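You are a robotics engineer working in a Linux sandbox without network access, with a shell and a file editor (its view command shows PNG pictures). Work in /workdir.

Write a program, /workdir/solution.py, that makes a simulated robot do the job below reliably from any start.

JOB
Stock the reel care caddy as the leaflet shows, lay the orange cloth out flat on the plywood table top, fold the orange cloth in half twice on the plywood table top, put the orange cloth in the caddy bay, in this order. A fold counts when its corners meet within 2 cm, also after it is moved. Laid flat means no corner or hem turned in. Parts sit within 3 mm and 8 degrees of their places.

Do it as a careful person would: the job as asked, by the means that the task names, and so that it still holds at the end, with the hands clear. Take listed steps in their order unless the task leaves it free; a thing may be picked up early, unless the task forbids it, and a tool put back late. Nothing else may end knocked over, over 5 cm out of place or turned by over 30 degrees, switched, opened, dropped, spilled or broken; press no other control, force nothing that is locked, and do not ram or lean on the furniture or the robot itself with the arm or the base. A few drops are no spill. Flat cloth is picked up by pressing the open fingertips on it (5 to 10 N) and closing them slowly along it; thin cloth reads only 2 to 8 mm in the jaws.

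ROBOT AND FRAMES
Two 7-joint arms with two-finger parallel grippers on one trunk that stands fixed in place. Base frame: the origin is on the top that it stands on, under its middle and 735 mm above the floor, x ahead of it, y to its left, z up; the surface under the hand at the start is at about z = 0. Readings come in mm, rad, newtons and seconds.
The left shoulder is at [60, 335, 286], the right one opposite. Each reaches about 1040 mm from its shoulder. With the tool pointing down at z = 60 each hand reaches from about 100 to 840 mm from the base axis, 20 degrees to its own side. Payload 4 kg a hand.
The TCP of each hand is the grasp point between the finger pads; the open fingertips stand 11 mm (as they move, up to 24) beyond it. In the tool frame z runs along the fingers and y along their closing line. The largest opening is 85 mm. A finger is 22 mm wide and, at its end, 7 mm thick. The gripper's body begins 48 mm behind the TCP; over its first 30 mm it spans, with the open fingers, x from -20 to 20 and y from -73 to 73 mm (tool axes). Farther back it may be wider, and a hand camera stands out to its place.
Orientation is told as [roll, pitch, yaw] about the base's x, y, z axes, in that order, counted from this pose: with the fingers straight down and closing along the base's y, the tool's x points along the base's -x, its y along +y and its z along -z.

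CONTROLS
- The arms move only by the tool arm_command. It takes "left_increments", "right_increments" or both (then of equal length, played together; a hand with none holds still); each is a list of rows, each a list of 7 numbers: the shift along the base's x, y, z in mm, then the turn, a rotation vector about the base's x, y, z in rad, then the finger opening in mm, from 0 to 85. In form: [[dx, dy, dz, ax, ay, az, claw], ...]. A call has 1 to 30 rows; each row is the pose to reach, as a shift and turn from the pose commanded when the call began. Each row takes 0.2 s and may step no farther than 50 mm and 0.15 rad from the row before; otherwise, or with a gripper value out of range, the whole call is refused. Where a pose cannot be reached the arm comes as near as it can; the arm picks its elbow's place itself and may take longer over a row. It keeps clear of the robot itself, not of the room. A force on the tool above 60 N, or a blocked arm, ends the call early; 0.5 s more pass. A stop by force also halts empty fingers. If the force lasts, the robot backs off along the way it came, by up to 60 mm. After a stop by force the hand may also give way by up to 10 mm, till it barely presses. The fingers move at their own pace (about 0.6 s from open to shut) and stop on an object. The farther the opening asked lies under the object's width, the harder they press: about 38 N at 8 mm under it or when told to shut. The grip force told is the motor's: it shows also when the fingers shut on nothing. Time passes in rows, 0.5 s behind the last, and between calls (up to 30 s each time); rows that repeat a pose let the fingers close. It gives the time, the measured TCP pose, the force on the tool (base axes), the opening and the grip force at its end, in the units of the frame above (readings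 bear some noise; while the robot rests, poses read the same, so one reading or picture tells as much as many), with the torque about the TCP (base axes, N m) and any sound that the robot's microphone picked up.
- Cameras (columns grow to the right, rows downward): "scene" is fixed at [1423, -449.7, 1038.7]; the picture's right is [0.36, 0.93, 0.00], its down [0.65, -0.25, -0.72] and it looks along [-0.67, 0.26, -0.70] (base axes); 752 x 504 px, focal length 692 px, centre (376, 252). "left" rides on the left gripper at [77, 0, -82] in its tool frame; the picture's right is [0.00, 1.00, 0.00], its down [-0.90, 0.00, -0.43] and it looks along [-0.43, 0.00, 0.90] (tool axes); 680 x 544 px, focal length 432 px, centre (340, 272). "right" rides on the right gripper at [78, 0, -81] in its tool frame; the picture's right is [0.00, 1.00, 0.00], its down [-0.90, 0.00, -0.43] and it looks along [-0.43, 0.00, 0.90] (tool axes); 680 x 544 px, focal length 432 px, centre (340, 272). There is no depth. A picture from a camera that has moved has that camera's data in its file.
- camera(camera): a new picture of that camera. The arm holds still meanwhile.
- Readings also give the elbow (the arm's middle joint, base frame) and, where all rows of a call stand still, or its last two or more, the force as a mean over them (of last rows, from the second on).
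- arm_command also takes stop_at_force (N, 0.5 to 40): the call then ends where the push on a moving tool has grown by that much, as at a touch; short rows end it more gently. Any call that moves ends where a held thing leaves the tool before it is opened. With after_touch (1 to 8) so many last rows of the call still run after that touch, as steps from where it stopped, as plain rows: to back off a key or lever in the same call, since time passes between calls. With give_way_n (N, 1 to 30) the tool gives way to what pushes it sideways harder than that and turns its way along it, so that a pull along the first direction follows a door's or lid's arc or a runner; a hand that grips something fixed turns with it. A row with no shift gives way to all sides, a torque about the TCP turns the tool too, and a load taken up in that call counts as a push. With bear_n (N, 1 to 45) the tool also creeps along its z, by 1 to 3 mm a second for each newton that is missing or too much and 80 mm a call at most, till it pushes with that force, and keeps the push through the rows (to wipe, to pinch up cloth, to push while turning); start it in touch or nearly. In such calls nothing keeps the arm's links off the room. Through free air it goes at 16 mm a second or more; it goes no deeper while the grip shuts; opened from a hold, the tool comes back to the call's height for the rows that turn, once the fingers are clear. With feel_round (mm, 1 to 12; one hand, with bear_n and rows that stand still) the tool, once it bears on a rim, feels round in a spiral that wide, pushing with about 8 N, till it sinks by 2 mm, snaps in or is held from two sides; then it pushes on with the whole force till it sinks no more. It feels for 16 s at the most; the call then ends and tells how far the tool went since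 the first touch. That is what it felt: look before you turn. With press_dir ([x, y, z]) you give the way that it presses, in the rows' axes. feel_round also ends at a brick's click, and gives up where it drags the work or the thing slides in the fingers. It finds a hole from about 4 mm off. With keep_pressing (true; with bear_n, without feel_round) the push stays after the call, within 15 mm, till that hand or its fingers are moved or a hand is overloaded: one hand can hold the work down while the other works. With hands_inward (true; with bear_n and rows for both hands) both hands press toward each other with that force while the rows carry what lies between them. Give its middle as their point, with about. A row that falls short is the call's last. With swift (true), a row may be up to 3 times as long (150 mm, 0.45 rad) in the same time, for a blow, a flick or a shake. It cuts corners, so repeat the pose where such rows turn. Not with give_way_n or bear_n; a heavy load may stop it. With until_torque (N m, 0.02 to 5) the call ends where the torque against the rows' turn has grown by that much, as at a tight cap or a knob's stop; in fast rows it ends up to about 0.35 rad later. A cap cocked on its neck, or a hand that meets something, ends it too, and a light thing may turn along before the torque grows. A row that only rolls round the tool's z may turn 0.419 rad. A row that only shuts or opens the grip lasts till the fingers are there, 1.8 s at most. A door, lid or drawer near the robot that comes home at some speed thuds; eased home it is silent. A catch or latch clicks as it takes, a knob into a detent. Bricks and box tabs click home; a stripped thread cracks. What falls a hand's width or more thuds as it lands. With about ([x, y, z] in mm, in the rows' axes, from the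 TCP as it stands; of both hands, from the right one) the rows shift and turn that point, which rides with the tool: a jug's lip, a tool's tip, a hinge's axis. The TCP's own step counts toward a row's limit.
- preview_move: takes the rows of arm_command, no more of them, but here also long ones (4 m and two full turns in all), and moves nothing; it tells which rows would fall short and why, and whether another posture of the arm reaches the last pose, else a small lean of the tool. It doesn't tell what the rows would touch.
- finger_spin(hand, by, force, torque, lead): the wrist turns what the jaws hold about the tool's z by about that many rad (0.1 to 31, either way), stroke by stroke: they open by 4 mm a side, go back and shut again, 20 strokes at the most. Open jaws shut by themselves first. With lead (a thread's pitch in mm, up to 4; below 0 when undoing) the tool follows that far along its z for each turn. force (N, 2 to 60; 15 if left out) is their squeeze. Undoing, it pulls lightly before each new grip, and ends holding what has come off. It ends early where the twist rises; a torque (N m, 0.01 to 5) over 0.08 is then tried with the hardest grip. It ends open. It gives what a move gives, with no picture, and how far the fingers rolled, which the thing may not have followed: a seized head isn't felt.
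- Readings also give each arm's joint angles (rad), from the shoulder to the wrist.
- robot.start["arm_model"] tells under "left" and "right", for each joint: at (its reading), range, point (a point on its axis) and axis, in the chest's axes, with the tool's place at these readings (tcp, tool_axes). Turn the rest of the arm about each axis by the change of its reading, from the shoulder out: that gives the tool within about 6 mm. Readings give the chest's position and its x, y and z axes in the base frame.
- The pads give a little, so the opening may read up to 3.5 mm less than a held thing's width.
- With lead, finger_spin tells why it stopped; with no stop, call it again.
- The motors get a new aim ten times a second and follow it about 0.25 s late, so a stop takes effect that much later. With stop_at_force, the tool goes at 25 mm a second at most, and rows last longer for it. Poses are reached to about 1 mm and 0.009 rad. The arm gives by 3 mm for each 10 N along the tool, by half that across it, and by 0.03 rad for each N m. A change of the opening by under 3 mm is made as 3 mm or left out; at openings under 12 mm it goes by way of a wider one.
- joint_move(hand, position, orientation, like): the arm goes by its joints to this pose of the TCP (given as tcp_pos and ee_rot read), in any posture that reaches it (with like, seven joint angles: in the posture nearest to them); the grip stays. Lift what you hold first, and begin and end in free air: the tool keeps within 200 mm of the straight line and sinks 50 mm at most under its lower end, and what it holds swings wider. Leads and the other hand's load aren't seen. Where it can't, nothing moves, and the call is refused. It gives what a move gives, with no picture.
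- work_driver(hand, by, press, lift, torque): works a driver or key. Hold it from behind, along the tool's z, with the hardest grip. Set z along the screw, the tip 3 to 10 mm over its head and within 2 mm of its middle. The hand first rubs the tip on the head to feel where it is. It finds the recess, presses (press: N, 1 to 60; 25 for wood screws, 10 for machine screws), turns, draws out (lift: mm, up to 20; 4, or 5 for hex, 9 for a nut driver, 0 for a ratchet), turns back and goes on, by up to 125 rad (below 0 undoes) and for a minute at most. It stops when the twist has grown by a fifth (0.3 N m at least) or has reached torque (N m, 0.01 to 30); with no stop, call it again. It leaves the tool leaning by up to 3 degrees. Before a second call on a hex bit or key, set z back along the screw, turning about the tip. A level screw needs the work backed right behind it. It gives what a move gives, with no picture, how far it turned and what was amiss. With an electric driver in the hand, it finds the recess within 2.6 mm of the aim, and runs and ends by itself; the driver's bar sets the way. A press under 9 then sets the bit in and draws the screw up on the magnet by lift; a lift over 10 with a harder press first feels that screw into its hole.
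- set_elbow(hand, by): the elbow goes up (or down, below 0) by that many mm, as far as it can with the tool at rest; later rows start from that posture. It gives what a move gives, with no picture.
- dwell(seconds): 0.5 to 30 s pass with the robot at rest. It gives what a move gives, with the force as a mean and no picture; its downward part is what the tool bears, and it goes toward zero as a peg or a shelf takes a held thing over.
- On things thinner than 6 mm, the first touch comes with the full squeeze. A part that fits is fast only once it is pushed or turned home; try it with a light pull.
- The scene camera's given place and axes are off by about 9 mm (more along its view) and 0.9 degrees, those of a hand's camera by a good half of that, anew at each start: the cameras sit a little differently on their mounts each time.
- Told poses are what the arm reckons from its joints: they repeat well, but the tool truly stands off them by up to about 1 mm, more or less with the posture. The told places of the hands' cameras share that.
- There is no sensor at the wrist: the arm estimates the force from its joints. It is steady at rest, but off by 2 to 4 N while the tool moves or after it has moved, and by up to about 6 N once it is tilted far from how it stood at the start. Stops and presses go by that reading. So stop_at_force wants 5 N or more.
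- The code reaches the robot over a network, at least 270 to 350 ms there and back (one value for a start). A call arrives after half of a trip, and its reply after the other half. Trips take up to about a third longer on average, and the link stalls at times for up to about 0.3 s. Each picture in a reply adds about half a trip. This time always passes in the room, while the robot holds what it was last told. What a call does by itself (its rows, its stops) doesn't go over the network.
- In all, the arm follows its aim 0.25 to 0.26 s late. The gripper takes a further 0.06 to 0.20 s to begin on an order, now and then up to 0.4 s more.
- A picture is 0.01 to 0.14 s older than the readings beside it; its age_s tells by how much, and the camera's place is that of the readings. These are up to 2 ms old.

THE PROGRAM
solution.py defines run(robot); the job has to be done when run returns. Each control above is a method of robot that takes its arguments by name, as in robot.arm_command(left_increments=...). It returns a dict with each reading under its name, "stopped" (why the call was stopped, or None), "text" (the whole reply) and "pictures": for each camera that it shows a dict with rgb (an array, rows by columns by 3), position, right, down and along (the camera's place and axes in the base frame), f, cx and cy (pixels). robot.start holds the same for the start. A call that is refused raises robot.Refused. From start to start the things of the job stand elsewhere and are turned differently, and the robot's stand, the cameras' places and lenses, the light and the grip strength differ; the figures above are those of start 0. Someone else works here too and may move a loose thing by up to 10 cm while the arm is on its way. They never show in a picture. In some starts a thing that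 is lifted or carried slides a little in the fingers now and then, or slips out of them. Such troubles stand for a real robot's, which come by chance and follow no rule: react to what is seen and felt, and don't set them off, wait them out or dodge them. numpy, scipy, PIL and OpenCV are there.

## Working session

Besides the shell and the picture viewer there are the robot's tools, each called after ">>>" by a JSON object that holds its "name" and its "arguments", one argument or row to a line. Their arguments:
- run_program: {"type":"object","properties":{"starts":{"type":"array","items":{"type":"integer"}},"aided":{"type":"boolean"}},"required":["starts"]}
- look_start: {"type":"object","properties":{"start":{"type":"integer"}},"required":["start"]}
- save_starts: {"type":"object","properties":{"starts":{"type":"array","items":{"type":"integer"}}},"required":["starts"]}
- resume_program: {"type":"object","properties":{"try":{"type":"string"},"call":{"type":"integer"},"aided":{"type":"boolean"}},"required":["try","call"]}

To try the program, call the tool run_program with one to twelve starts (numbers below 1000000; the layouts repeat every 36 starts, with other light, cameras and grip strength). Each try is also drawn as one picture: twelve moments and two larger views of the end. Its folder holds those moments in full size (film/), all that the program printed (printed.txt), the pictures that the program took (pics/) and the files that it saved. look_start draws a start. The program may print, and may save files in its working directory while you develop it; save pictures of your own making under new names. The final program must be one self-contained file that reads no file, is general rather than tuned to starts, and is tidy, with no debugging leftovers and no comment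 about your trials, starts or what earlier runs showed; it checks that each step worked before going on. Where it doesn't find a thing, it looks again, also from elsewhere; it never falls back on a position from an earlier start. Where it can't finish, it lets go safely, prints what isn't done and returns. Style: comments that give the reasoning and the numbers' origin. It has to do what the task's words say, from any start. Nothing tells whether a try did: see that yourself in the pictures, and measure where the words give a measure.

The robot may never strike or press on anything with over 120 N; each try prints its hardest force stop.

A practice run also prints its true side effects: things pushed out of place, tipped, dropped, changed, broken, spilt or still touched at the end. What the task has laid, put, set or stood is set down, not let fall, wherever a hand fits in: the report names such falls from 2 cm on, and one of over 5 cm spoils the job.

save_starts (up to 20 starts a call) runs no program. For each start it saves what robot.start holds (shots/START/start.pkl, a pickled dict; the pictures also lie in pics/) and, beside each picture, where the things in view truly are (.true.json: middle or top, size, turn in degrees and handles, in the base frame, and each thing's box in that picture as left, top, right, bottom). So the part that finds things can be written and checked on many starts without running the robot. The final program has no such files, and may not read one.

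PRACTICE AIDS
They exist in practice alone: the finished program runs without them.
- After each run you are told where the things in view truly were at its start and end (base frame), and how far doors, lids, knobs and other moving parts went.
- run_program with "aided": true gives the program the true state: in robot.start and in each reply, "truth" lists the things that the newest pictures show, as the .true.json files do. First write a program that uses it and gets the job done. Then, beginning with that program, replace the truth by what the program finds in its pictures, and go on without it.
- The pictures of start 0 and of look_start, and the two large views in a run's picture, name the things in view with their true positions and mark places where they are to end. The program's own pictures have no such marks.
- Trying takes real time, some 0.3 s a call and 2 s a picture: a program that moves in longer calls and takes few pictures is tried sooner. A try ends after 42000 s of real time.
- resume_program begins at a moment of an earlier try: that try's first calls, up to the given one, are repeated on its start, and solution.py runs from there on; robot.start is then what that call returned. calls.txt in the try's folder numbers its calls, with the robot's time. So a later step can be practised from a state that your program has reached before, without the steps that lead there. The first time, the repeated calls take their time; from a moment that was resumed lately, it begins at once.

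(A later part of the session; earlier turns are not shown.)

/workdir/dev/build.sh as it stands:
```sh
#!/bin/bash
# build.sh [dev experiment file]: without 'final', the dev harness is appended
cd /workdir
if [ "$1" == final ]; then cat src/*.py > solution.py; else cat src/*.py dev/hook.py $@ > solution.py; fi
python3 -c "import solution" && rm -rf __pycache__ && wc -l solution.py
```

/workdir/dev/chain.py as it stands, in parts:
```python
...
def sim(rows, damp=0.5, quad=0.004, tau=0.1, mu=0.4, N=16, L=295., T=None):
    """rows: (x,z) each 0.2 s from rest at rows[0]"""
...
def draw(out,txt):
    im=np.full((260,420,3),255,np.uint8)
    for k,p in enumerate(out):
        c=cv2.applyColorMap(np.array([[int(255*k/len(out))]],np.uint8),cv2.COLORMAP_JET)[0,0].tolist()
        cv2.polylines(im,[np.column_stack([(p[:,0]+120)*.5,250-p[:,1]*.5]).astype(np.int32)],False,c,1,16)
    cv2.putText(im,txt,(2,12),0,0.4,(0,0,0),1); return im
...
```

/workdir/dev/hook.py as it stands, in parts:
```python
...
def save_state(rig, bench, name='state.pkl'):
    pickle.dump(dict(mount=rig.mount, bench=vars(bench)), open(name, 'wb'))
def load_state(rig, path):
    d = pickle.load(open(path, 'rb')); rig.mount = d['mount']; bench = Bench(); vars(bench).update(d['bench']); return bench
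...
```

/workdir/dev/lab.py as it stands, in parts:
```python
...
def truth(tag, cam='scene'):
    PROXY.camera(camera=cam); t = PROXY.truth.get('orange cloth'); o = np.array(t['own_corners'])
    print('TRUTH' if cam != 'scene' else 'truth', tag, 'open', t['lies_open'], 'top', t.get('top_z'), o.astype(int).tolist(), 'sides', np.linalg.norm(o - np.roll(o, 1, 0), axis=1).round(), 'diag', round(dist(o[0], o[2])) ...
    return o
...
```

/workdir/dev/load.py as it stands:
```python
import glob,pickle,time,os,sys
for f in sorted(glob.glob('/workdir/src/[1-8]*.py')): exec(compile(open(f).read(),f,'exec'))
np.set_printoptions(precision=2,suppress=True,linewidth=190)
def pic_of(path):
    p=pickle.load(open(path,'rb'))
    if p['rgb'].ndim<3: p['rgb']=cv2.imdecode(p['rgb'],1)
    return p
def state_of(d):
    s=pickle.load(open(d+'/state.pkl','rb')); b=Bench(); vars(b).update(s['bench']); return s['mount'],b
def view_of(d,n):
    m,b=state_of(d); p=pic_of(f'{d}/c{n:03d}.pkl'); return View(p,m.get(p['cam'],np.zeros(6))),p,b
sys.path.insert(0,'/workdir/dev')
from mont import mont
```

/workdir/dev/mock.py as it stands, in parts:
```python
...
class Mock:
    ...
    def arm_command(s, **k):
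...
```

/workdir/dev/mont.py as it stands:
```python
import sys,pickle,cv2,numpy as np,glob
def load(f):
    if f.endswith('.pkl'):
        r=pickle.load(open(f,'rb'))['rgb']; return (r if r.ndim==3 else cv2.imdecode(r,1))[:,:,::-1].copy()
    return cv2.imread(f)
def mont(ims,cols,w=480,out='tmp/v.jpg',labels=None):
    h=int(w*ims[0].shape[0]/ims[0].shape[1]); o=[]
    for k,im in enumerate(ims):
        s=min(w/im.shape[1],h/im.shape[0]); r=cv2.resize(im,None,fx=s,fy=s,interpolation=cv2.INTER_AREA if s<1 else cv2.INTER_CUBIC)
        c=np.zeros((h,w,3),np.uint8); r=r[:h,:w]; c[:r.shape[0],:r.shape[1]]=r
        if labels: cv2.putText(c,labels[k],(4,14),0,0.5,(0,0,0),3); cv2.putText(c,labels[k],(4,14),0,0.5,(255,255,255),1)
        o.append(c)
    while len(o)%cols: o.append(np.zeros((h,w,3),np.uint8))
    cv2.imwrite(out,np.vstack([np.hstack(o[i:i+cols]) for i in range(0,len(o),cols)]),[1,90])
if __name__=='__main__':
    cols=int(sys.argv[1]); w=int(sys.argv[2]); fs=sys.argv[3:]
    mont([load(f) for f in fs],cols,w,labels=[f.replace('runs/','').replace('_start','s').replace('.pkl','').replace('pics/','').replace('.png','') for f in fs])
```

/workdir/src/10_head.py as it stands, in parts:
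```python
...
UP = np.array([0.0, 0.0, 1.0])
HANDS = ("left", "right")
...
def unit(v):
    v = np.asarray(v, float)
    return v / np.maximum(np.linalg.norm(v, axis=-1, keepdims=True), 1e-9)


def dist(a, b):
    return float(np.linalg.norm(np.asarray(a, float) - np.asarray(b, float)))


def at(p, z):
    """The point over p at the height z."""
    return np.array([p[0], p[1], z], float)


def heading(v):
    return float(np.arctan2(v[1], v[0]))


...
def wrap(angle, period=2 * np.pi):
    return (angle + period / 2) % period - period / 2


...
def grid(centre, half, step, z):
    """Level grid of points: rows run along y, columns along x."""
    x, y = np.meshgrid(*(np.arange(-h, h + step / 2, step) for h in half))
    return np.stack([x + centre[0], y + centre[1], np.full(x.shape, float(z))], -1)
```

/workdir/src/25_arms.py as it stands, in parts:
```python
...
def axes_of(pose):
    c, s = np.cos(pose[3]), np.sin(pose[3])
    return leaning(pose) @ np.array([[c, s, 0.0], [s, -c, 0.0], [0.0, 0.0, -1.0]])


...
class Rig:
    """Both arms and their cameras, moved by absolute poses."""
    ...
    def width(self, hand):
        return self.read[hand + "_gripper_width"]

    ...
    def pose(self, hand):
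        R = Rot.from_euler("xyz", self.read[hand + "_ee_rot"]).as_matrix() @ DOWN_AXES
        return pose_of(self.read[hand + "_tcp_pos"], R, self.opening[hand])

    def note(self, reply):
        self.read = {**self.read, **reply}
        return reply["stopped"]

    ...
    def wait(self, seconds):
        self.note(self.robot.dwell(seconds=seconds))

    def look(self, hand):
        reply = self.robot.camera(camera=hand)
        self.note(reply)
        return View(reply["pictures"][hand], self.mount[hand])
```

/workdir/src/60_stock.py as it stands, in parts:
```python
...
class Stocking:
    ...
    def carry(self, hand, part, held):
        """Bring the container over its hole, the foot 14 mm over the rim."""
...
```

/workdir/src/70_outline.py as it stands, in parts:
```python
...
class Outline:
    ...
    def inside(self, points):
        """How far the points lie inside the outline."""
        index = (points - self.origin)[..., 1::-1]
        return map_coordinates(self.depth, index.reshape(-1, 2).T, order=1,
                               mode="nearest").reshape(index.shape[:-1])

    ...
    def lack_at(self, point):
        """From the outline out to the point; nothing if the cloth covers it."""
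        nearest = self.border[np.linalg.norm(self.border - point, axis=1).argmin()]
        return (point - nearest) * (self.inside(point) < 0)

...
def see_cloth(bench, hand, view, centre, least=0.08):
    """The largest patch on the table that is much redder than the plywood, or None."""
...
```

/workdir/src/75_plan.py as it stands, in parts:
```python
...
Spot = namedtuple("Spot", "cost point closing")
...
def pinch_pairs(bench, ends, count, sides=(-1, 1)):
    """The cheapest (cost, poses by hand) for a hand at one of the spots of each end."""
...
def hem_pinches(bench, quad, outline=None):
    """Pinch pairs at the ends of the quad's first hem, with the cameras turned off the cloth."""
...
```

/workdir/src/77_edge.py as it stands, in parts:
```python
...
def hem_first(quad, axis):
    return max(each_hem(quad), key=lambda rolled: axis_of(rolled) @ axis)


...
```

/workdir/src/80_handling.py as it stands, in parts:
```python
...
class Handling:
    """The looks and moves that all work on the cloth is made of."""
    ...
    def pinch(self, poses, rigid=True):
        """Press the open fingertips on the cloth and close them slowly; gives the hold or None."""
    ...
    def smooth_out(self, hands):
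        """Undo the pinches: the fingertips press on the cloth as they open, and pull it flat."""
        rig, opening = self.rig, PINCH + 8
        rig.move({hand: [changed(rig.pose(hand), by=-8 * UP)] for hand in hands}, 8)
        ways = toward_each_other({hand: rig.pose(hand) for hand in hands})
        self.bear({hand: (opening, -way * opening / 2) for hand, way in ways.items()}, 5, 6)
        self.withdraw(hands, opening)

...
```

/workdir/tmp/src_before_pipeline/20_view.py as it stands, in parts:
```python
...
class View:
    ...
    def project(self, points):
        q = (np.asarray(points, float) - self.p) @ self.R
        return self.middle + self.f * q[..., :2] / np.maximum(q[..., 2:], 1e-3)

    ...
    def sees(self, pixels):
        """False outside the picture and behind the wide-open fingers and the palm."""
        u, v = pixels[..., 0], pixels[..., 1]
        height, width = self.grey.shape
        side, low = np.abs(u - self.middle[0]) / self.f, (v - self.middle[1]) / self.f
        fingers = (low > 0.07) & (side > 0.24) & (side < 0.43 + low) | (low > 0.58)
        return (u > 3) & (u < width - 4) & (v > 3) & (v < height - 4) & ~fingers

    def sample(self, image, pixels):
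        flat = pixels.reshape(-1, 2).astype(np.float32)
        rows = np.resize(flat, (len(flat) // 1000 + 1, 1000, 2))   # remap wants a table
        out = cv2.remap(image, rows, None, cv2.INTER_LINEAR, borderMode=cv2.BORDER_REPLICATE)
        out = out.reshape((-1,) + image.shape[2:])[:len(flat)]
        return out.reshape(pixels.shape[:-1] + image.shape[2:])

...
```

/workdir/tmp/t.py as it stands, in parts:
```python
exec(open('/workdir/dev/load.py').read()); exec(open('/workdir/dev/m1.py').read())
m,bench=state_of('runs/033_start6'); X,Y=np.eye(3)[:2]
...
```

View /workdir/tmp/v.jpg

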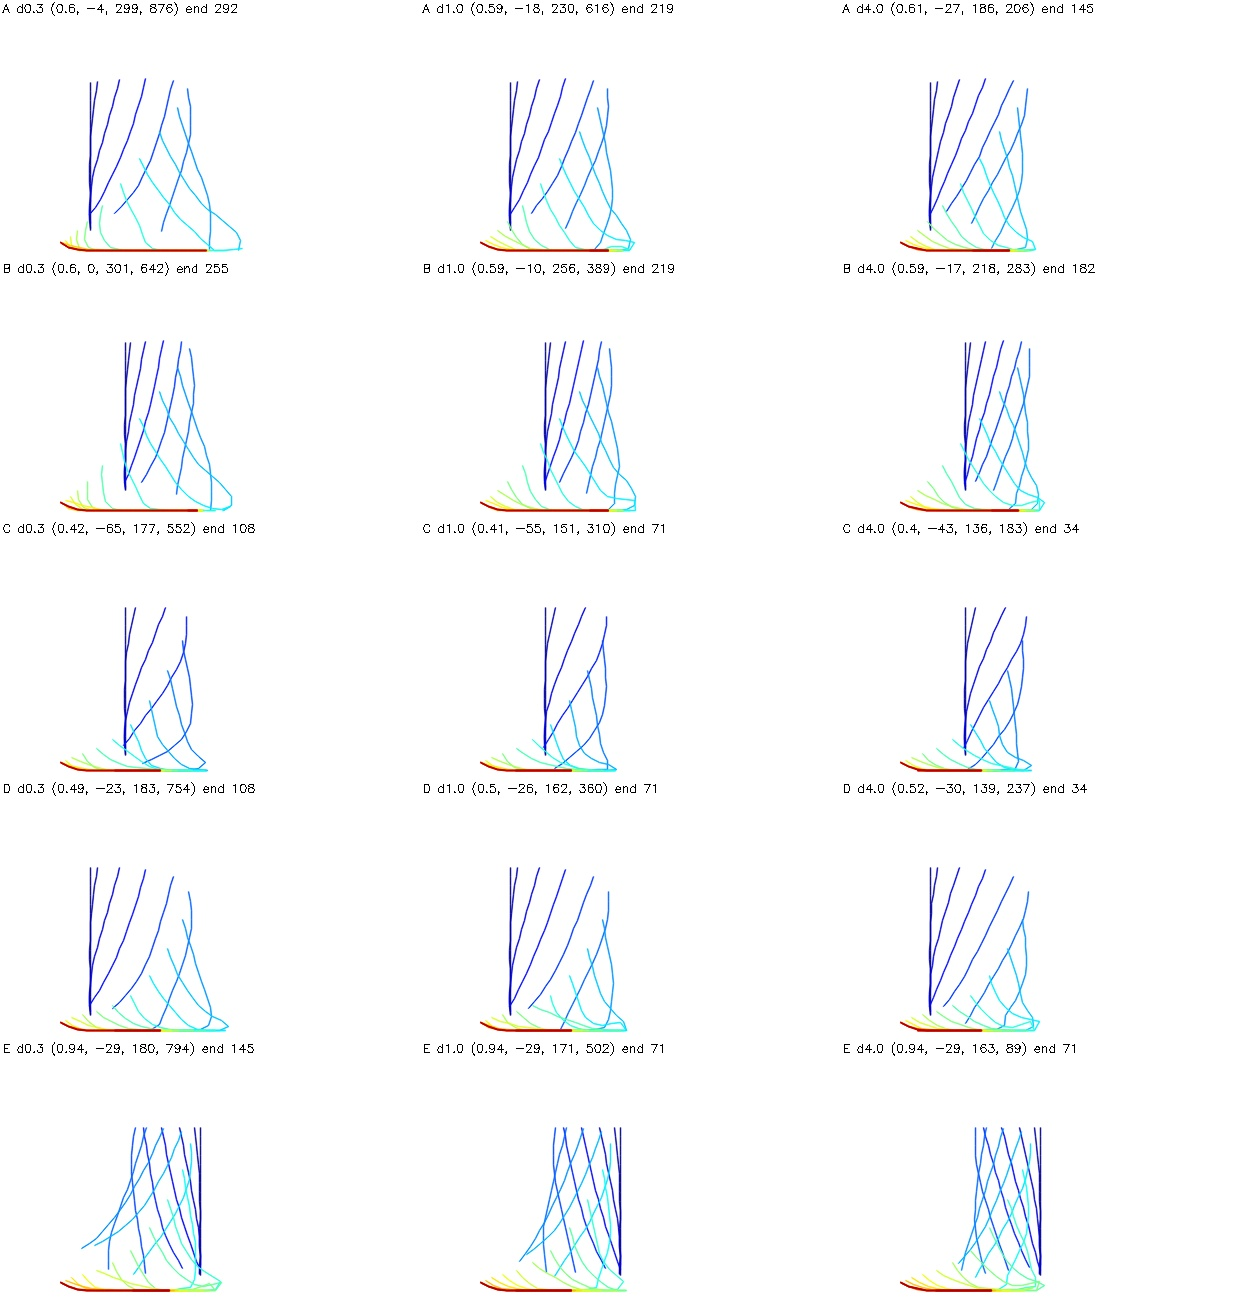

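```bash
cd /workdir; cat > dev/chain2.py <<'E'
from chain import *
C={'F':[(60,335),(170,335),(280,335),(200,335),(130,210),(70,85),(30,35),(0,14)],
   'G':[(150,330),(280,330),(200,330),(130,210),(70,85),(30,35),(0,14)],
   'H':[(150,330),(290,330),(290,330),(200,270),(130,150),(70,60),(30,30),(0,14)],
   'I':[(200,330),(330,330),(260,345),(170,290),(110,160),(60,60),(30,30),(0,14)],
   'J':[(330,325),(200,315),(120,200),(70,80),(30,35),(0,14)]}
ims=[]
for n,r in C.items():
    row=[]
    for damp,quad in((0.3,0.002),(1.0,0.005),(4,0.005)):
        o,t=sim(r,damp,quad); row.append(draw(o,'%s d%.1f %s end %d'%(n,damp,t,o[-1][-1,0]))); print(n,damp,t,o[-1][-1].round())
    ims.append(np.hstack(row))
cv2.imwrite('tmp/v.jpg',np.vstack(ims))
E
python3 dev/chain2.py
cat > dev/f1.py <<'E'
def own(): return np.array(PROXY.truth["orange cloth"]["own_corners"])
def peek(tag, cam='scene'):
    r = RIG.robot.camera(camera=cam); RIG.note(r); t = PROXY.truth['orange cloth']; o = own()
    print('TRUTH #%d %-12s' % (PROXY.n, tag), r.get('clock'), 'x', o[:, 0].astype(int).tolist(), 'y', o[:, 1].astype(int).tolist(), 'z', o[:, 2].astype(int).tolist(), 'top', t['top_z'], 'open', t['lies_open'], 'w', [round(RIG.width(h), 1) for h in HANDS])
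def play(rig, rows, **options):
    call = {}
    for hand, poses in rows.items():
        now = rig.pose(hand)
        call[hand + "_increments"] = [[*(pose[:3] - now[:3]).tolist(), *Rot.from_matrix(axes_of(pose) @ axes_of(now).T).as_rotvec().tolist(), float(pose[6])] for pose in poses]
        rig.opening[hand] = poses[-1][6]
    t = rig.read['clock']; r = rig.robot.arm_command(**call, **options); rig.note(r); print('   rows', len(poses), 'took %.2f' % (r['clock'] - t)); return r
def dev_run(robot):
    global RIG
    rig = RIG = Rig(robot); bench = load_state(rig, '/workdir/runs/033_start6/state.pkl'); save_state(rig, bench); X, Y = np.eye(3)[:2]
    for hand in HANDS: rig.opening[hand] = 85.0 if rig.width(hand) > 80 else 0.0 if rig.width(hand) < 12 else rig.width(hand)
    F = Handling(rig, bench); F.spot = np.array([772., -75, 0]); ol = F.look(); peek('flat')
    quad = hem_first(ol.quad(), X); poses = hem_pinches(bench, quad, ol)[0][1]; hold = F.pinch(poses, False); hold.span -= 4
    end = np.array([650., -70, 0]); h = hold.heading + wrap(-np.pi / 2 - hold.heading); P = lambda s, z: (end + X * s + UP * z, h)
    F.carry(hold, [(at(hold.middle, 40), hold.heading), P(60, 200), P(150, 335)], 30); rig.wait(0.5); peek('hang')
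    def swing(path):
        st = [hold.poses(*P(*p)) for p in path]; r = play(rig, {hand: [s[hand] for s in st] for hand in HANDS}, swift=True); return r
    print(swing([(280, 335), (280, 335)])['text'])
    for k in range(5): peek('swing')
    for path in ([(150,330),(280,330),(200,330),(130,210),(70,85),(30,35),(0,14)], [(60,335),(170,335),(280,335),(200,335),(130,210),(70,85),(30,35),(0,14)], [(330,325),(200,315),(120,200),(70,80),(30,35),(0,14)]):
        F.carry(hold, [P(max(path[0][0] - 60, 0), 200), P(*path[0])] if hold.middle[2] < 100 else [P(*path[0])], 35); rig.wait(1); peek('hang')
        swing(path[1:] + path[-1:]); hold.middle = P(*path[-1])[0]; peek('landed')
    F.smooth_out(HANDS); F.spot = end + 150 * X; F.look(); peek('flat')
E
dev/build.sh dev/f1.py
```

```text
F 0.3 (0.91, 61, 329, -764) [275.   0.]
F 1.0 (0.88, 57, 324, -345) [293.   0.]
F 4 (0.83, 45, 304, 0) [293.   0.]
G 0.3 (0.71, 71, 319, -296) [291.   0.]
G 1.0 (0.67, 63, 314, -281) [293.   0.]
G 4 (0.59, 36, 284, 101) [292.   0.]
H 0.3 (0.78, 62, 363, -326) [292.   0.]
H 1.0 (0.75, 54, 355, -294) [293.   0.]
H 4 (0.67, 19, 322, 170) [293.   0.]
I 0.3 (0.77, 51, 314, -823) [262.   0.]
I 1.0 (0.76, 44, 312, -264) [289.   0.]
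I 4 (0.75, 37, 309, -211) [293.   0.]
J 0.3 (0.41, 58, 292, -633) [246.   0.]
J 1.0 (0.4, 48, 304, -401) [277.   0.]
J 4 (0.41, 41, 313, -171) [293.   0.]
2524 solution.py
```

>>> {"name": "resume_program", "arguments": {
  "try": "033_start6",
  "call": 56,
  "aided": true
}}

```text
start 6: the program ran to its end; ended at 182 s after 5 calls; force stops 0; side effects: none; picture: runs/048_start6/film.png
truly, at the start (base frame, mm): grease jar middle [515.0, -77.0, 32.0], turned 42.0 degrees; polish jar middle [375.0, -77.0, 36.0], turned -42.0 degrees; cleaner bottle middle [445.0, -80.0, 52.0], turned 0.0 degrees; reel oil bottle middle [540.0, 8.0, 49.0], turned 57.0 degrees; swab tube middle [413.0, 6.0, 49.0], turned -19.0 degrees; wax stick middle [350.0, 3.0, 40.0], turned -57.0 degrees; graphite tube middle [477.0, 10.0, 46.0], turned 19.0 degrees; orange cloth middle [926.0, 34.0, 25.0], its own corners [[885.0, -52.0, 20.0], [950.0, -12.0, 3.0], [981.0, -16.0, 15.0], [807.0, 85.0, 1.0]], 24% lying open; plywood table top top [445.0, -2.0, 0.0], turned 0.0 degrees; caddy bay top [445.0, -28.0, 8.0], turned 0.0 degrees; caddy leaflet middle [471.0, 262.0, 133.0], turned -5.0 degrees; reel care caddy middle [445.0, -2.0, 14.0], turned 0.0 degrees
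truly, at the end (base frame, mm): grease jar middle [515.0, -77.0, 32.0], turned 42.0 degrees; polish jar middle [375.0, -77.0, 36.0], turned -42.0 degrees; cleaner bottle middle [445.0, -80.0, 52.0], turned 0.0 degrees; reel oil bottle middle [540.0, 8.0, 49.0], turned 57.0 degrees; swab tube middle [413.0, 6.0, 49.0], turned -19.0 degrees; wax stick middle [350.0, 3.0, 40.0], turned -57.0 degrees; graphite tube middle [477.0, 10.0, 46.0], turned 19.0 degrees; orange cloth middle [767.0, -70.0, 2.0], its own corners [[920.0, -227.0, 11.0], [920.0, 80.0, 10.0], [606.0, 85.0, 1.0], [623.0, -225.0, 1.0]], 96% lying open; plywood table top top [445.0, -2.0, 0.0], turned 0.0 degrees; caddy bay top [445.0, -28.0, 8.0], turned 0.0 degrees; caddy leaflet middle [471.0, 262.0, 133.0], turned -5.0 degrees
~~~~~~~~~~~^^^^^^^
  File "solution.py", line 2514, in dev_run
    quad = hem_first(ol.quad(), X); poses = hem_pinches(bench, quad, ol)[0][1]; hold = F.pinch(poses, False); hold.span -= 4
                                            ~~~~~~~~~~~~~~~~~~~~~~~~~~~~^^^
IndexError: list index out of range
```

```bash
cd /workdir; sed -i 's/quad = hem_first(ol.quad(), X); poses = hem_pinches(bench, quad, ol)\[0\]\[1\];/quad = hem_first(ol.quad(), X); poses = next(p for k in range(0, 40, 3) for p in hem_pinches(bench, quad + X * k, ol))[1]; print(poses);/' dev/f1.py; dev/build.sh dev/f1.py
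```

```text
2524 solution.py
```

>>> {"name": "resume_program", "arguments": {
  "try": "033_start6",
  "call": 56,
  "aided": true
}}

```text
start 6: the program ran to its end; ended at 182 s after 5 calls; force stops 0; side effects: none; picture: runs/049_start6/film.png
truly, at the start (base frame, mm): grease jar middle [515.0, -77.0, 32.0], turned 42.0 degrees; polish jar middle [375.0, -77.0, 36.0], turned -42.0 degrees; cleaner bottle middle [445.0, -80.0, 52.0], turned 0.0 degrees; reel oil bottle middle [540.0, 8.0, 49.0], turned 57.0 degrees; swab tube middle [413.0, 6.0, 49.0], turned -19.0 degrees; wax stick middle [350.0, 3.0, 40.0], turned -57.0 degrees; graphite tube middle [477.0, 10.0, 46.0], turned 19.0 degrees; orange cloth middle [926.0, 34.0, 25.0], its own corners [[885.0, -52.0, 20.0], [950.0, -12.0, 3.0], [981.0, -16.0, 15.0], [807.0, 85.0, 1.0]], 24% lying open; plywood table top top [445.0, -2.0, 0.0], turned 0.0 degrees; caddy bay top [445.0, -28.0, 8.0], turned 0.0 degrees; caddy leaflet middle [471.0, 262.0, 133.0], turned -5.0 degrees; reel care caddy middle [445.0, -2.0, 14.0], turned 0.0 degrees
truly, at the end (base frame, mm): grease jar middle [515.0, -77.0, 32.0], turned 42.0 degrees; polish jar middle [375.0, -77.0, 36.0], turned -42.0 degrees; cleaner bottle middle [445.0, -80.0, 52.0], turned 0.0 degrees; reel oil bottle middle [540.0, 8.0, 49.0], turned 57.0 degrees; swab tube middle [413.0, 6.0, 49.0], turned -19.0 degrees; wax stick middle [350.0, 3.0, 40.0], turned -57.0 degrees; graphite tube middle [477.0, 10.0, 46.0], turned 19.0 degrees; orange cloth middle [767.0, -70.0, 2.0], its own corners [[920.0, -227.0, 11.0], [920.0, 80.0, 10.0], [606.0, 85.0, 1.0], [623.0, -225.0, 1.0]], 96% lying open; plywood table top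 top [445.0, -2.0, 0.0], turned 0.0 degrees; caddy bay top [445.0, -28.0, 8.0], turned 0.0 degrees; caddy leaflet middle [471.0, 262.0, 133.0], turned -5.0 degrees
.quad(), X); poses = next(p for k in range(0, 40, 3) for p in hem_pinches(bench, quad + X * k, ol))[1]; print(poses); hold = F.pinch(poses, False); hold.span -= 4
                                            ~~~~^^^^^^^^^^^^^^^^^^^^^^^^^^^^^^^^^^^^^^^^^^^^^^^^^^^^^^^^^^^^^^^^^^^^^^^^^^
StopIteration
```

```bash
cd /workdir; cut -c1-250 runs/049_start6/log.txt | grep -v picture
```

```text
  #1 178s/6r   | l [380.  399.5 450.1] F[ 1 -1  1] w85.2 g0 q3,5,6,7 [ 0.2 -0.   1.7  0.2] ez706 | r [ 669.4 -112.4  418.9] F[0 2 0] w84.9 g0 q3,5,6,7 [-0.1  0.1  1.6 -0. ] ez623
  #3 180s/15r   | l [379.5 400.5 450.1] F[ 1 -2  3] w85.2 g0 q3,5,6,7 [ 0.2 -0.   1.7  0.2] ez706 | r [ 632.9 -120.9  496. ] F[ 0 -1  1] w84.9 g0 q3,5,6,7 [-0.1  0.1  1.7 -0. ] ez643
TRUTH #5 flat         None x [920, 920, 606, 623] y [-227, 80, 85, -225] z [11, 10, 1, 1] top 15.0 open 0.96 w [85.2, 84.9]
Traceback (most recent call last):
  File "solution.py", line 2466, in run
    try: (dev_run if 'dev_run' in globals() else _run)(PROXY)
         ~~~~~~~~~~~~~~~~~~~~~~~~~~~~~~~~~~~~~~~~~~~~~^^^^^^^
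  File "solution.py", line 2514, in dev_run
    quad = hem_first(ol.quad(), X); poses = next(p for k in range(0, 40, 3) for p in hem_pinches(bench, quad + X * k, ol))[1]; print(poses); hold = F.pinch(poses, False); hold.span -= 4
                                            ~~~~^^^^^^^^^^^^^^^^^^^^^^^^^^^^^^^^^^^^^^^^^^^^^^^^^^^^^^^^^^^^^^^^^^^^^^^^^^
StopIteration
```

```bash
cd /workdir; python3 - <<'E'
s=open('dev/f1.py').read()
s=s.replace("poses = next(p for k in range(0, 40, 3) for p in hem_pinches(bench, quad + X * k, ol))[1];","al = unit(quad[1] - quad[0]); poses = pinch_pairs(bench, [[Spot(0, at(quad[0], 0) + al * 33 + X * 18, heading(al))], [Spot(0, at(quad[1], 0) - al * 33 + X * 18, heading(al))]], 1)[0][1];")
open('dev/f1.py','w').write(s)
exec(open('/workdir/dev/load.py').read())
v,p,bench=view_of('runs/049_start6',4); ol=see_cloth(bench,'right',v,np.array([772.,-75,0])); X=np.eye(3)[0]
quad = hem_first(ol.quad(), X);al = unit(quad[1] - quad[0]); print(pinch_pairs(bench, [[Spot(0, at(quad[0], 0) + al * 33 + X * 18, heading(al))], [Spot(0, at(quad[1], 0) - al * 33 + X * 18, heading(al))]], 1))
E
dev/build.sh dev/f1.py
```

```text
[(np.float64(0.00825634717839171), {'left': array([631.44,  55.41,  22.92,   0.01,   0.  ,   0.  ,  40.  ]), 'right': array([ 633.21, -185.47,   22.92,    0.01,    0.  ,    0.  ,   40.  ])})]
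2524 solution.py
```

>>> {"name": "resume_program", "arguments": {
  "try": "033_start6",
  "call": 56,
  "aided": true
}}

```text
start 6: the program ran to its end; ended at 247 s after 40 calls; force stops 0; side effects: none; picture: runs/050_start6/film.png
truly, at the start (base frame, mm): grease jar middle [515.0, -77.0, 32.0], turned 42.0 degrees; polish jar middle [375.0, -77.0, 36.0], turned -42.0 degrees; cleaner bottle middle [445.0, -80.0, 52.0], turned 0.0 degrees; reel oil bottle middle [540.0, 8.0, 49.0], turned 57.0 degrees; swab tube middle [413.0, 6.0, 49.0], turned -19.0 degrees; wax stick middle [350.0, 3.0, 40.0], turned -57.0 degrees; graphite tube middle [477.0, 10.0, 46.0], turned 19.0 degrees; orange cloth middle [926.0, 34.0, 25.0], its own corners [[885.0, -52.0, 20.0], [950.0, -12.0, 3.0], [981.0, -16.0, 15.0], [807.0, 85.0, 1.0]], 24% lying open; plywood table top top [445.0, -2.0, 0.0], turned 0.0 degrees; caddy bay top [445.0, -28.0, 8.0], turned 0.0 degrees; caddy leaflet middle [471.0, 262.0, 133.0], turned -5.0 degrees; reel care caddy middle [445.0, -2.0, 14.0], turned 0.0 degrees
truly, at the end (base frame, mm): grease jar middle [515.0, -77.0, 32.0], turned 42.0 degrees; polish jar middle [375.0, -77.0, 36.0], turned -42.0 degrees; cleaner bottle middle [445.0, -80.0, 52.0], turned 0.0 degrees; reel oil bottle middle [540.0, 8.0, 49.0], turned 57.0 degrees; swab tube middle [413.0, 6.0, 49.0], turned -19.0 degrees; wax stick middle [350.0, 3.0, 40.0], turned -57.0 degrees; graphite tube middle [477.0, 10.0, 46.0], turned 19.0 degrees; orange cloth middle [743.0, -73.0, 7.0], its own corners [[810.0, -232.0, 11.0], [819.0, 77.0, 5.0], [623.0, 78.0, 1.0], [633.0, -223.0, 1.0]], 60% lying open; plywood table top top [445.0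, -2.0, 0.0], turned 0.0 degrees; caddy bay top [445.0, -28.0, 8.0], turned 0.0 degrees; caddy leaflet middle [471.0, 262.0, 133.0], turned -5.0 degrees
```

```bash
cd /workdir; cut -c1-250 runs/050_start6/log.txt | grep -v picture
```

```text
  #1 178s/6r   | l [379.8 399.1 450.8] F[1 0 2] w85.2 g0 q3,5,6,7 [ 0.2 -0.   1.7  0.2] ez706 | r [ 669.4 -111.9  418.9] F[1 2 0] w84.9 g0 q3,5,6,7 [-0.1  0.1  1.6 -0. ] ez623
  #3 180s/15r   | l [380.3 400.4 449.5] F[ 1 -1  2] w85.2 g0 q3,5,6,7 [ 0.2 -0.   1.7  0.2] ez705 | r [ 633.4 -121.2  496.8] F[0 0 1] w84.9 g0 q3,5,6,7 [-0.1  0.1  1.7 -0. ] ez643
TRUTH #5 flat         None x [920, 920, 606, 623] y [-227, 80, 85, -225] z [11, 10, 1, 1] top 15.0 open 0.96 w [85.2, 84.9]
{'left': array([631.25,  54.91,  22.92,   0.01,   0.  ,   0.  ,  40.  ]), 'right': array([ 633.01, -185.86,   22.92,    0.01,    0.  ,    0.  ,   40.  ])}
  #6 186s/33r   | l [631.5  55.1  92.4] F[1 0 1] w39.6 g0 q3,5,6,7 [ 0.  -0.   1.2 -0.4] ez527 | r [ 632.6 -186.6   92. ] F[0 0 0] w40.5 g0 q3,5,6,7 [-0.   0.   1.  -0.2] ez560
  #7 187s/38r   | l [630.3  55.1  45.5] F[-1 -1  2] w39.9 g0 q3,5,6,7 [ 0.  -0.   1.1 -0.4] ez507 | r [ 633.3 -186.1   44.8] F[0 0 2] w40.5 g0 q3,5,6,7 [-0.   0.   0.9 -0.2] ez538
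  #8 189s/45r   | l [632.4  55.   27.5] F[-1  1  1] w39.6 g0 q3,5,6,7 [ 0.  -0.   1.  -0.4] ez495 | r [ 632.6 -185.4   28.7] F[0 0 1] w40.5 g0 q3,5,6,7 [-0.   0.   0.9 -0.2] ez530
  #9 192s/83r  {'bear_n': 8, 'press_dir': [0, 0, -1]} | l [633.6  35.4  25.3] F[0 2 9] w3.3 g3 q3,5,6,7 [ 0.  -0.   1.1 -0.5] ez488 | r [ 634.7 -166.5   26.5] F[ 0 -2  8] w3.9 g7 q3,5,6,7 [-0.   0.   0.9 -0.3] ez525
  #10 194s/96r   | l [631.4  34.6  32.3] F[ 0 -1  1] w3.3 g3 q3,5,6,7 [ 0.  -0.   1.1 -0.5] ez492 | r [ 632.6 -165.6   33.2] F[-1  1  0] w2.7 g4 q3,5,6,7 [-0.   0.   0.9 -0.3] ez529
  #11 198s/129r   | l [794.8  34.8 359.1] F[-2 -2  1] w3.3 g3 q3,5,6,7 [ 0.  -0.   1.1 -0.4] ez576 | r [ 795.7 -171.9  360.1] F[1 1 1] w2.7 g4 q3,5,6,7 [-0.  -0.   1.2 -0.2] ez587
  #12 199s/143r dwell {'seconds': 0.5}
TRUTH #13 hang         None x [829, 826, 791, 805] y [-222, 67, 26, -177] z [89, 86, 314, 320] top 355.0 open 0.21 w [3.3, 2.7]
  #14 201s/165r  {'swift': True} | l [916.7  36.3 354.5] F[ 1 -1  2] w3.3 g3 q3,5,6,7 [ 0.  -0.   0.6 -0.3] ez535 | r [ 917.6 -172.8  355.9] F[1 2 0] w2.7 g4 q3,5,6,7 [-0.  -0.   0.7 -0.2] ez554
   rows 2 took 2.30
clock: 201.2
left_tcp_pos: [916.7, 36.3, 354.5]
left_ee_rot: [0.445, 0.871, -2.931]
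left_force: [0.7, -0.6, 1.8]
left_ft_torque: [0.24, 0.19, 0.17]
left_gripper_width: 3.3
left_grip_force: 3.3
left_joint angles: [0.323, 0.937, 0.003, 0.634, -0.04, 0.62, -0.304]
left_elbow: [383.2, 227.2, 535.0]
right_tcp_pos: [917.6, -172.8, 355.9]
right_ee_rot: [-0.216, 0.834, 3.04]
right_force: [1.0, 1.6, 0.4]
right_ft_torque: [-0.2, 0.08, -0.16]
right_gripper_width: 2.7
right_grip_force: 4.2
right_joint angles: [0.175, 0.88, -0.007, 0.677, -0.005, 0.731, -0.178]
right_elbow: [380.1, -279.0, 554.0]
left joints allow a turn about the tool's z of: [3.665, -2.967]
right joints allow a turn about the tool's z of: [3.142, -3.491]
chest position: [-0.0, -0.1, 285.7]
chest axes: [[1.0, 0.0, 0.0], [0.0, 1.0, 0.0], [0.0, 0.0, 1.0]]
TRUTH #15 swing        None x [938, 951, 929, 940] y [-225, 60, 23, -177] z [96, 90, 313, 322] top 358.0 open 0.18 w [3.3, 2.7]
TRUTH #16 swing        None x [953, 942, 928, 940] y [-223, 64, 22, -177] z [95, 91, 313, 321] top 358.0 open 0.18 w [3.3, 2.7]
TRUTH #17 swing        None x [960, 970, 929, 940] y [-224, 56, 23, -177] z [96, 92, 313, 321] top 358.0 open 0.18 w [3.3, 2.7]
TRUTH #18 swing        None x [941, 934, 928, 940] y [-223, 62, 22, -177] z [95, 90, 313, 321] top 358.0 open 0.18 w [3.3, 2.7]
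TRUTH #19 swing        None x [963, 960, 929, 940] y [-223, 58, 23, -177] z [96, 90, 313, 321] top 358.0 open 0.18 w [3.3, 2.7]
  #20 206s/217r   | l [794.4  35.3 355.2] F[ 0 -2  2] w3.3 g3 q3,5,6,7 [ 0.  -0.   1.1 -0.4] ez578 | r [ 796.9 -171.7  356.2] F[1 0 0] w2.7 g5 q3,5,6,7 [ 0.  -0.   1.3 -0.2] ez568
  #21 208s/234r dwell {'seconds': 1}
TRUTH #22 hang         None x [824, 830, 791, 804] y [-222, 66, 25, -177] z [83, 81, 310, 315] top 351.0 open 0.2 w [3.3, 2.7]
  #23 212s/274r  {'swift': True} | l [650.5  28.3  36.7] F[ 0 -1  0] w3.3 g2 q3,5,6,7 [ 0.  -0.   1.2 -0.5] ez472 | r [ 650.2 -169.2   37.8] F[0 0 1] w2.7 g4 q3,5,6,7 [-0.  -0.   1.  -0.3] ez520
   rows 7 took 4.40
TRUTH #24 landed       None x [816, 813, 624, 639] y [-221, 67, 36, -181] z [9, 10, 1, 1] top 38.0 open 0.55 w [3.3, 2.7]
  #25 216s/309r   | l [710.4  32.7 360.6] F[ 0 -2  1] w3.3 g2 q3,5,6,7 [ 0.  -0.   1.5 -0.4] ez578 | r [ 711.8 -170.1  360.2] F[-1  1  0] w2.7 g4 q3,5,6,7 [ 0.  -0.   1.5 -0.2] ez592
  #26 218s/325r dwell {'seconds': 1}
TRUTH #27 hang         None x [733, 744, 697, 711] y [-222, 64, 29, -177] z [82, 79, 316, 319] top 351.0 open 0.21 w [3.3, 2.7]
  #28 222s/359r  {'swift': True} | l [649.3  29.3  38.8] F[ 0 -1  1] w2.7 g2 q3,5,6,7 [ 0.  -0.   1.1 -0.5] ez478 | r [ 650.1 -168.6   37.7] F[-1 -1  1] w2.7 g4 q3,5,6,7 [ 0.  -0.   1.  -0.3] ez521
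   rows 8 took 4.00
TRUTH #29 landed       None x [804, 804, 623, 639] y [-223, 70, 32, -181] z [15, 10, 1, 1] top 35.0 open 0.53 w [2.7, 2.7]
  #30 226s/418r   | l [964.3  36.7 342.4] F[ 1 -1  2] w3.3 g3 q3,5,6,7 [ 0.  -0.   0.4 -0.3] ez502 | r [ 965.6 -173.7  345.8] F[3 1 2] w2.7 g4 q3,5,6,7 [ 0.  -0.   0.6 -0.2] ez516
  #31 228s/438r dwell {'seconds': 1}
TRUTH #32 hang         None x [987, 1023, 983, 991] y [-228, 71, 23, -177] z [87, 84, 302, 313] top 351.0 open 0.16 w [3.3, 2.7]
  #33 232s/485r  {'swift': True} | l [649.9  29.5  38.5] F[ 1 -2  1] w2.7 g2 q3,5,6,7 [ 0.  -0.   1.2 -0.5] ez476 | r [ 649.9 -168.6   36.5] F[ 0 -1  0] w2.7 g4 q3,5,6,7 [ 0.  -0.   1.  -0.3] ez519
   rows 6 took 4.10
TRUTH #34 landed       None x [809, 819, 623, 644] y [-232, 77, 34, -177] z [9, 6, 1, 1] top 43.0 open 0.54 w [2.7, 2.7]
  #35 235s/510r   | l [649.9  29.6  30.8] F[ 1 -1  2] w2.7 g3 q3,5,6,7 [ 0.  -0.   1.1 -0.5] ez471 | r [ 649.9 -168.2   29.8] F[ 0  0 -1] w2.7 g4 q3,5,6,7 [ 0.  -0.   1.  -0.3] ez515
  #36 239s/548r  {'bear_n': 5, 'press_dir': [0, 0, -1]} | l [649.7  53.3  23.2] F[0 0 1] w48.0 g0 q3,5,6,7 [ 0.  -0.   1.1 -0.4] ez478 | r [ 650.3 -193.    22.9] F[-2  0  3] w48.3 g0 q3,5,6,7 [ 0.  -0.   0.9 -0.2] ez516
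  #37 241s/563r   | l [649.4  54.  123.1] F[ 1 -2  0] w48.0 g0 q3,5,6,7 [ 0.  -0.   1.3 -0.4] ez518 | r [ 650.  -193.1  121.9] F[0 1 0] w48.0 g0 q3,5,6,7 [ 0.  -0.   1.2 -0.2] ez559
  #38 246s/575r   | l [379.6 399.7 450.1] F[0 1 2] w85.2 g0 q3,5,6,7 [ 0.2 -0.   1.7  0.2] ez706 | r [ 682.2 -112.   416.1] F[ 0 -1  0] w85.2 g0 q3,5,6,7 [-0.1  0.   1.5 -0. ] ez623
TRUTH #40 flat         None x [810, 819, 623, 633] y [-232, 77, 78, -223] z [11, 5, 1, 1] top 40.0 open 0.6 w [85.2, 85.2]
```

```bash
cd /workdir; cat > dev/cset.py <<'E'
"""corner dataset from close looks"""
exec(open('/workdir/dev/load.py').read())
import json
out=[]
for d in sorted(glob.glob('runs/'+sys.argv[1]),key=lambda d:int(d.split('start')[-1])):
    quad=None
    evs={}
    for l in open(d+'/log.txt'):
        if l.startswith('EV '):
            e=json.loads(l[3:])
            if e['kind']=='look': evs[e['n']]=e
    for f in sorted(glob.glob(d+'/c*.pkl')):
        n=int(f[-7:-4])
        if n in evs: last=evs[n]; quad=np.array([at(p,2) for p in last['quad']])
        if quad is None or last['open'] is None or last['open']<0.88: continue
        v,p,b=view_of(d,n); t=[x for x in p['truth'] if x['name']=='orange cloth']
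        if not t or t[0]['lies_open']<0.88 or p['cam']=='scene': continue
        o=np.array(t[0]['own_corners'])
        if np.abs(o-np.array(last['own'])).max()>6: continue
        ol=see_cloth(b,p['cam'],v,quad.mean(0),0.03)
        if ol is None: continue
        for k,c in enumerate(quad):
            if v.p[2]<400 and dist(v.p[:2],c[:2])>200: continue
            if not v.sees(v.project(c+np.array([[0,0,0],[15,15,0],[-15,15,0],[15,-15,0],[-15,-15,0]]))).all(): continue
            inw=unit(unit(quad[k-1]-c)+unit(quad[(k+1)%4]-c)); q=o[np.argmin(np.linalg.norm(o-c,axis=1))]; side=np.cross(UP,inw)
            g=grid((20,0),(50,50),0.5,0); cells=c+g[...,:1]*inw+g[...,1:2]*side
            out.append(dict(d=d[9:],n=n,true=np.array([(q-c)@inw,(q-c)@side,q[2]]),cam=np.array([(v.p-c)@inw,(v.p-c)@side,v.p[2]]),im=v.sample(v.rgb,v.project(cells)),depth=ol.inside(cells).astype(np.float32),lack=np.linalg.norm(ol.lack_at(c))))
pickle.dump(out,open('tmp/cset.pkl','wb')); print(len(out))
E
time python3 dev/cset.py '046_start*'; cat > dev/cshow.py <<'E'
exec(open('/workdir/dev/load.py').read())
D=pickle.load(open('tmp/cset.pkl','rb')); D=[e for e in D if e['cam'][2]<400 and 5<np.hypot(*e['true'][:2])<40]; print(len(D))
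D.sort(key=lambda e:np.hypot(*e['true'][:2])); ims=[]
for e in D[:88]:
    im=cv2.resize(e['im'][20:180,20:180],(136,136)); cv2.drawContours(im,cv2.findContours((cv2.resize(e['depth'][20:180,20:180],(136,136))>0).astype(np.uint8),0,1)[0],-1,(255,255,255),1)
    cv2.circle(im,(int((e['true'][0]+20)*1.7),int((e['true'][1]+40)*1.7)),2,(0,0,255),-1); cv2.circle(im,(34,68),1,(0,0,0),-1)
    cv2.putText(im,'%s#%d'%(e['d'][5:],e['n']),(1,10),0,0.38,(0,0,0),1); cv2.putText(im,'d%d z%d L%d c%d'%(np.hypot(*e['true'][:2]),e['true'][2],e['lack'],e['cam'][0]),(1,132),0,0.38,(0,0,0),1); ims.append(im)
while len(ims)%11: ims.append(ims[0]*0)
cv2.imwrite('tmp/v.jpg',np.vstack([np.hstack(ims[k:k+11]) for k in range(0,len(ims),11)])[...,::-1],[1,90])
E
python3 dev/cshow.py
```

```text
460
66
real	0m31.873s
user	0m31.954s
sys	0m1.586s
```

View /workdir/tmp/v.jpg

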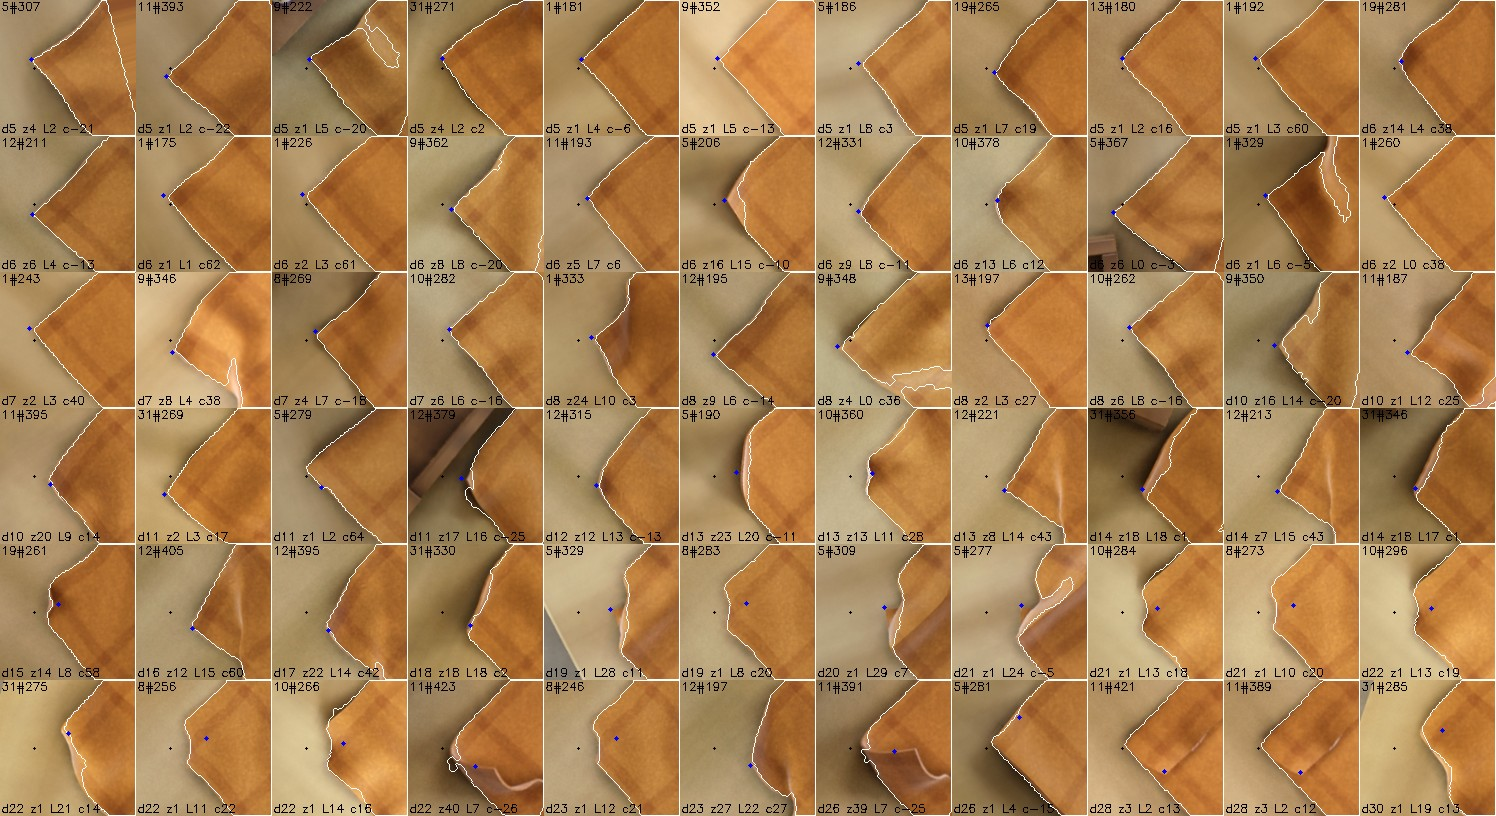

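```bash
cd /workdir; cat > dev/cfeat.py <<'E'
exec(open('/workdir/dev/load.py').read())
D=pickle.load(open('tmp/cset.pkl','rb'))
for close in (1,0):
    rows=[]
    for e in D:
        if (e['cam'][2]<400)!=close: continue
        m=e['depth']>0; w=m[40:160].sum(0)/2
        if not w.any(): continue
        k=np.argmax(w>0); tip=k/2-30
        rows.append((np.hypot(*e['true'][:2]),e['true'][2],tip,w[min(k+8,200)],w[min(k+12,200)],np.degrees(np.arctan2(e['cam'][0],e['cam'][2])),e['d'][9:],e['n']))
    rows.sort()
    print('close' if close else 'far',len(rows))
    g=[r for r in rows if r[0]<9]; print(' good: width4 pct',np.percentile([r[3] for r in g],[50,90,97,100]),'tip',np.percentile([r[2] for r in g],[50,90,97,100]))
    print(' ; '.join('d%d z%d t%d w%d a%d'%(r[0],r[1],r[2],r[3],r[5]) for r in rows if 9<=r[0]<36 or (r[0]<9 and r[3]>17)))
E
python3 dev/cfeat.py
```

```text
close 142
 good: width4 pct [11.   13.5  15.14 22.  ] tip [ 1.5   5.65  7.73 13.5 ]
d6 z16 t13 w22 a-2 ; d6 z13 t6 w21 a3 ; d10 z16 t14 w17 a-5 ; d10 z1 t10 w9 a6 ; d10 z20 t9 w14 a3 ; d11 z2 t-1 w13 a4 ; d11 z1 t0 w10 a16 ; d11 z17 t13 w18 a-6 ; d12 z12 t12 w21 a-3 ; d13 z23 t19 w52 a-2 ; d13 z13 t10 w30 a7 ; d13 z8 t11 w9 a11 ; d14 z18 t14 w11 a0 ; d14 z7 t12 w12 a10 ; d14 z18 t13 w12 a0 ; d15 z14 t7 w31 a14 ; d16 z12 t13 w13 a15 ; d17 z22 t12 w16 a10 ; d18 z18 t15 w17 a0 ; d19 z1 t25 w41 a2 ; d19 z1 t6 w32 a5 ; d20 z1 t25 w32 a2 ; d21 z1 t18 w13 a-1 ; d21 z1 t11 w34 a4 ; d21 z1 t7 w33 a5 ; d22 z1 t11 w35 a5 ; d22 z1 t17 w14 a3 ; d22 z1 t8 w30 a5 ; d22 z1 t12 w38 a4 ; d22 z40 t3 w8 a-7 ; d23 z1 t8 w30 a5 ; d23 z27 t22 w28 a6 ; d26 z39 t6 w16 a-6 ; d26 z1 t3 w10 a-3 ; d28 z3 t1 w12 a3 ; d28 z3 t2 w12 a3 ; d30 z1 t16 w17 a3
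far 318
 good: width4 pct [12.  14.  16.  20.5] tip [ 2.5   5.5   6.83 10.  ]
d3 z1 t5 w20 a28 ; d4 z1 t5 w17 a28 ; d5 z9 t0 w17 a16 ; d8 z18 t8 w17 a12 ; d9 z18 t7 w16 a12 ; d9 z8 t0 w9 a23 ; d9 z13 t0 w7 a14 ; d9 z17 t8 w16 a14 ; d10 z16 t8 w14 a15 ; d10 z1 t14 w18 a23 ; d10 z21 t2 w11 a23 ; d10 z21 t3 w13 a21 ; d10 z21 t2 w12 a21 ; d10 z20 t3 w12 a21 ; d11 z2 t-1 w11 a24 ; d11 z17 t5 w13 a21 ; d11 z2 t12 w13 a22 ; d12 z3 t3 w11 a16 ; d12 z5 t12 w12 a10 ; d12 z12 t10 w16 a11 ; d13 z23 t14 w34 a20 ; d13 z13 t8 w25 a23 ; d13 z8 t9 w12 a27 ; d13 z8 t9 w12 a27 ; d14 z18 t6 w16 a21 ; d14 z18 t7 w19 a18 ; d14 z7 t10 w12 a25 ; d14 z18 t10 w24 a18 ; d15 z18 t8 w22 a18 ; d15 z14 t8 w31 a14 ; d16 z14 t10 w25 a25 ; d16 z12 t10 w12 a26 ; d16 z12 t10 w12 a27 ; d16 z1 t0 w11 a17 ; d16 z1 t0 w13 a20 ; d16 z1 t0 w12 a17 ; d16 z12 t10 w13 a26 ; d17 z22 t5 w13 a24 ; d17 z3 t-4 w15 a27 ; d18 z1 t1 w11 a18 ; d18 z6 t-5 w11 a13 ; d18 z1 t10 w33 a24 ; d18 z18 t13 w24 a18 ; d19 z1 t19 w21 a21 ; d19 z1 t18 w14 a24 ; d19 z1 t19 w14 a21 ; d19 z1 t13 w35 a23 ; d20 z3 t-5 w13 a15 ; d20 z3 t-5 w14 a9 ; d20 z1 t18 w13 a20 ; d20 z3 t-5 w14 a9 ; d21 z1 t13 w35 a24 ; d21 z1 t11 w10 a18 ; d21 z1 t10 w22 a26 ; d21 z1 t15 w36 a22 ; d21 z1 t-4 w8 a13 ; d22 z1 t14 w17 a23 ; d22 z1 t14 w34 a22 ; d22 z40 t1 w17 a16 ; d22 z40 t0 w15 a20 ; d22 z40 t1 w17 a16 ; d23 z1 t15 w34 a22 ; d23 z27 t11 w16 a24 ; d25 z1 t15 w16 a23 ; d25 z1 t15 w15 a23 ; d25 z2 t-5 w18 a23 ; d26 z1 t14 w13 a25 ; d26 z1 t15 w15 a23 ; d26 z39 t3 w17 a16 ; d26 z1 t1 w12 a18 ; d27 z3 t6 w12 a13 ; d30 z1 t17 w20 a23 ; d30 z1 t17 w21 a23 ; d30 z1 t17 w22 a26 ; d30 z1 t11 w18 a22 ; d32 z1 t20 w19 a9 ; d33 z1 t20 w32 a23
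```

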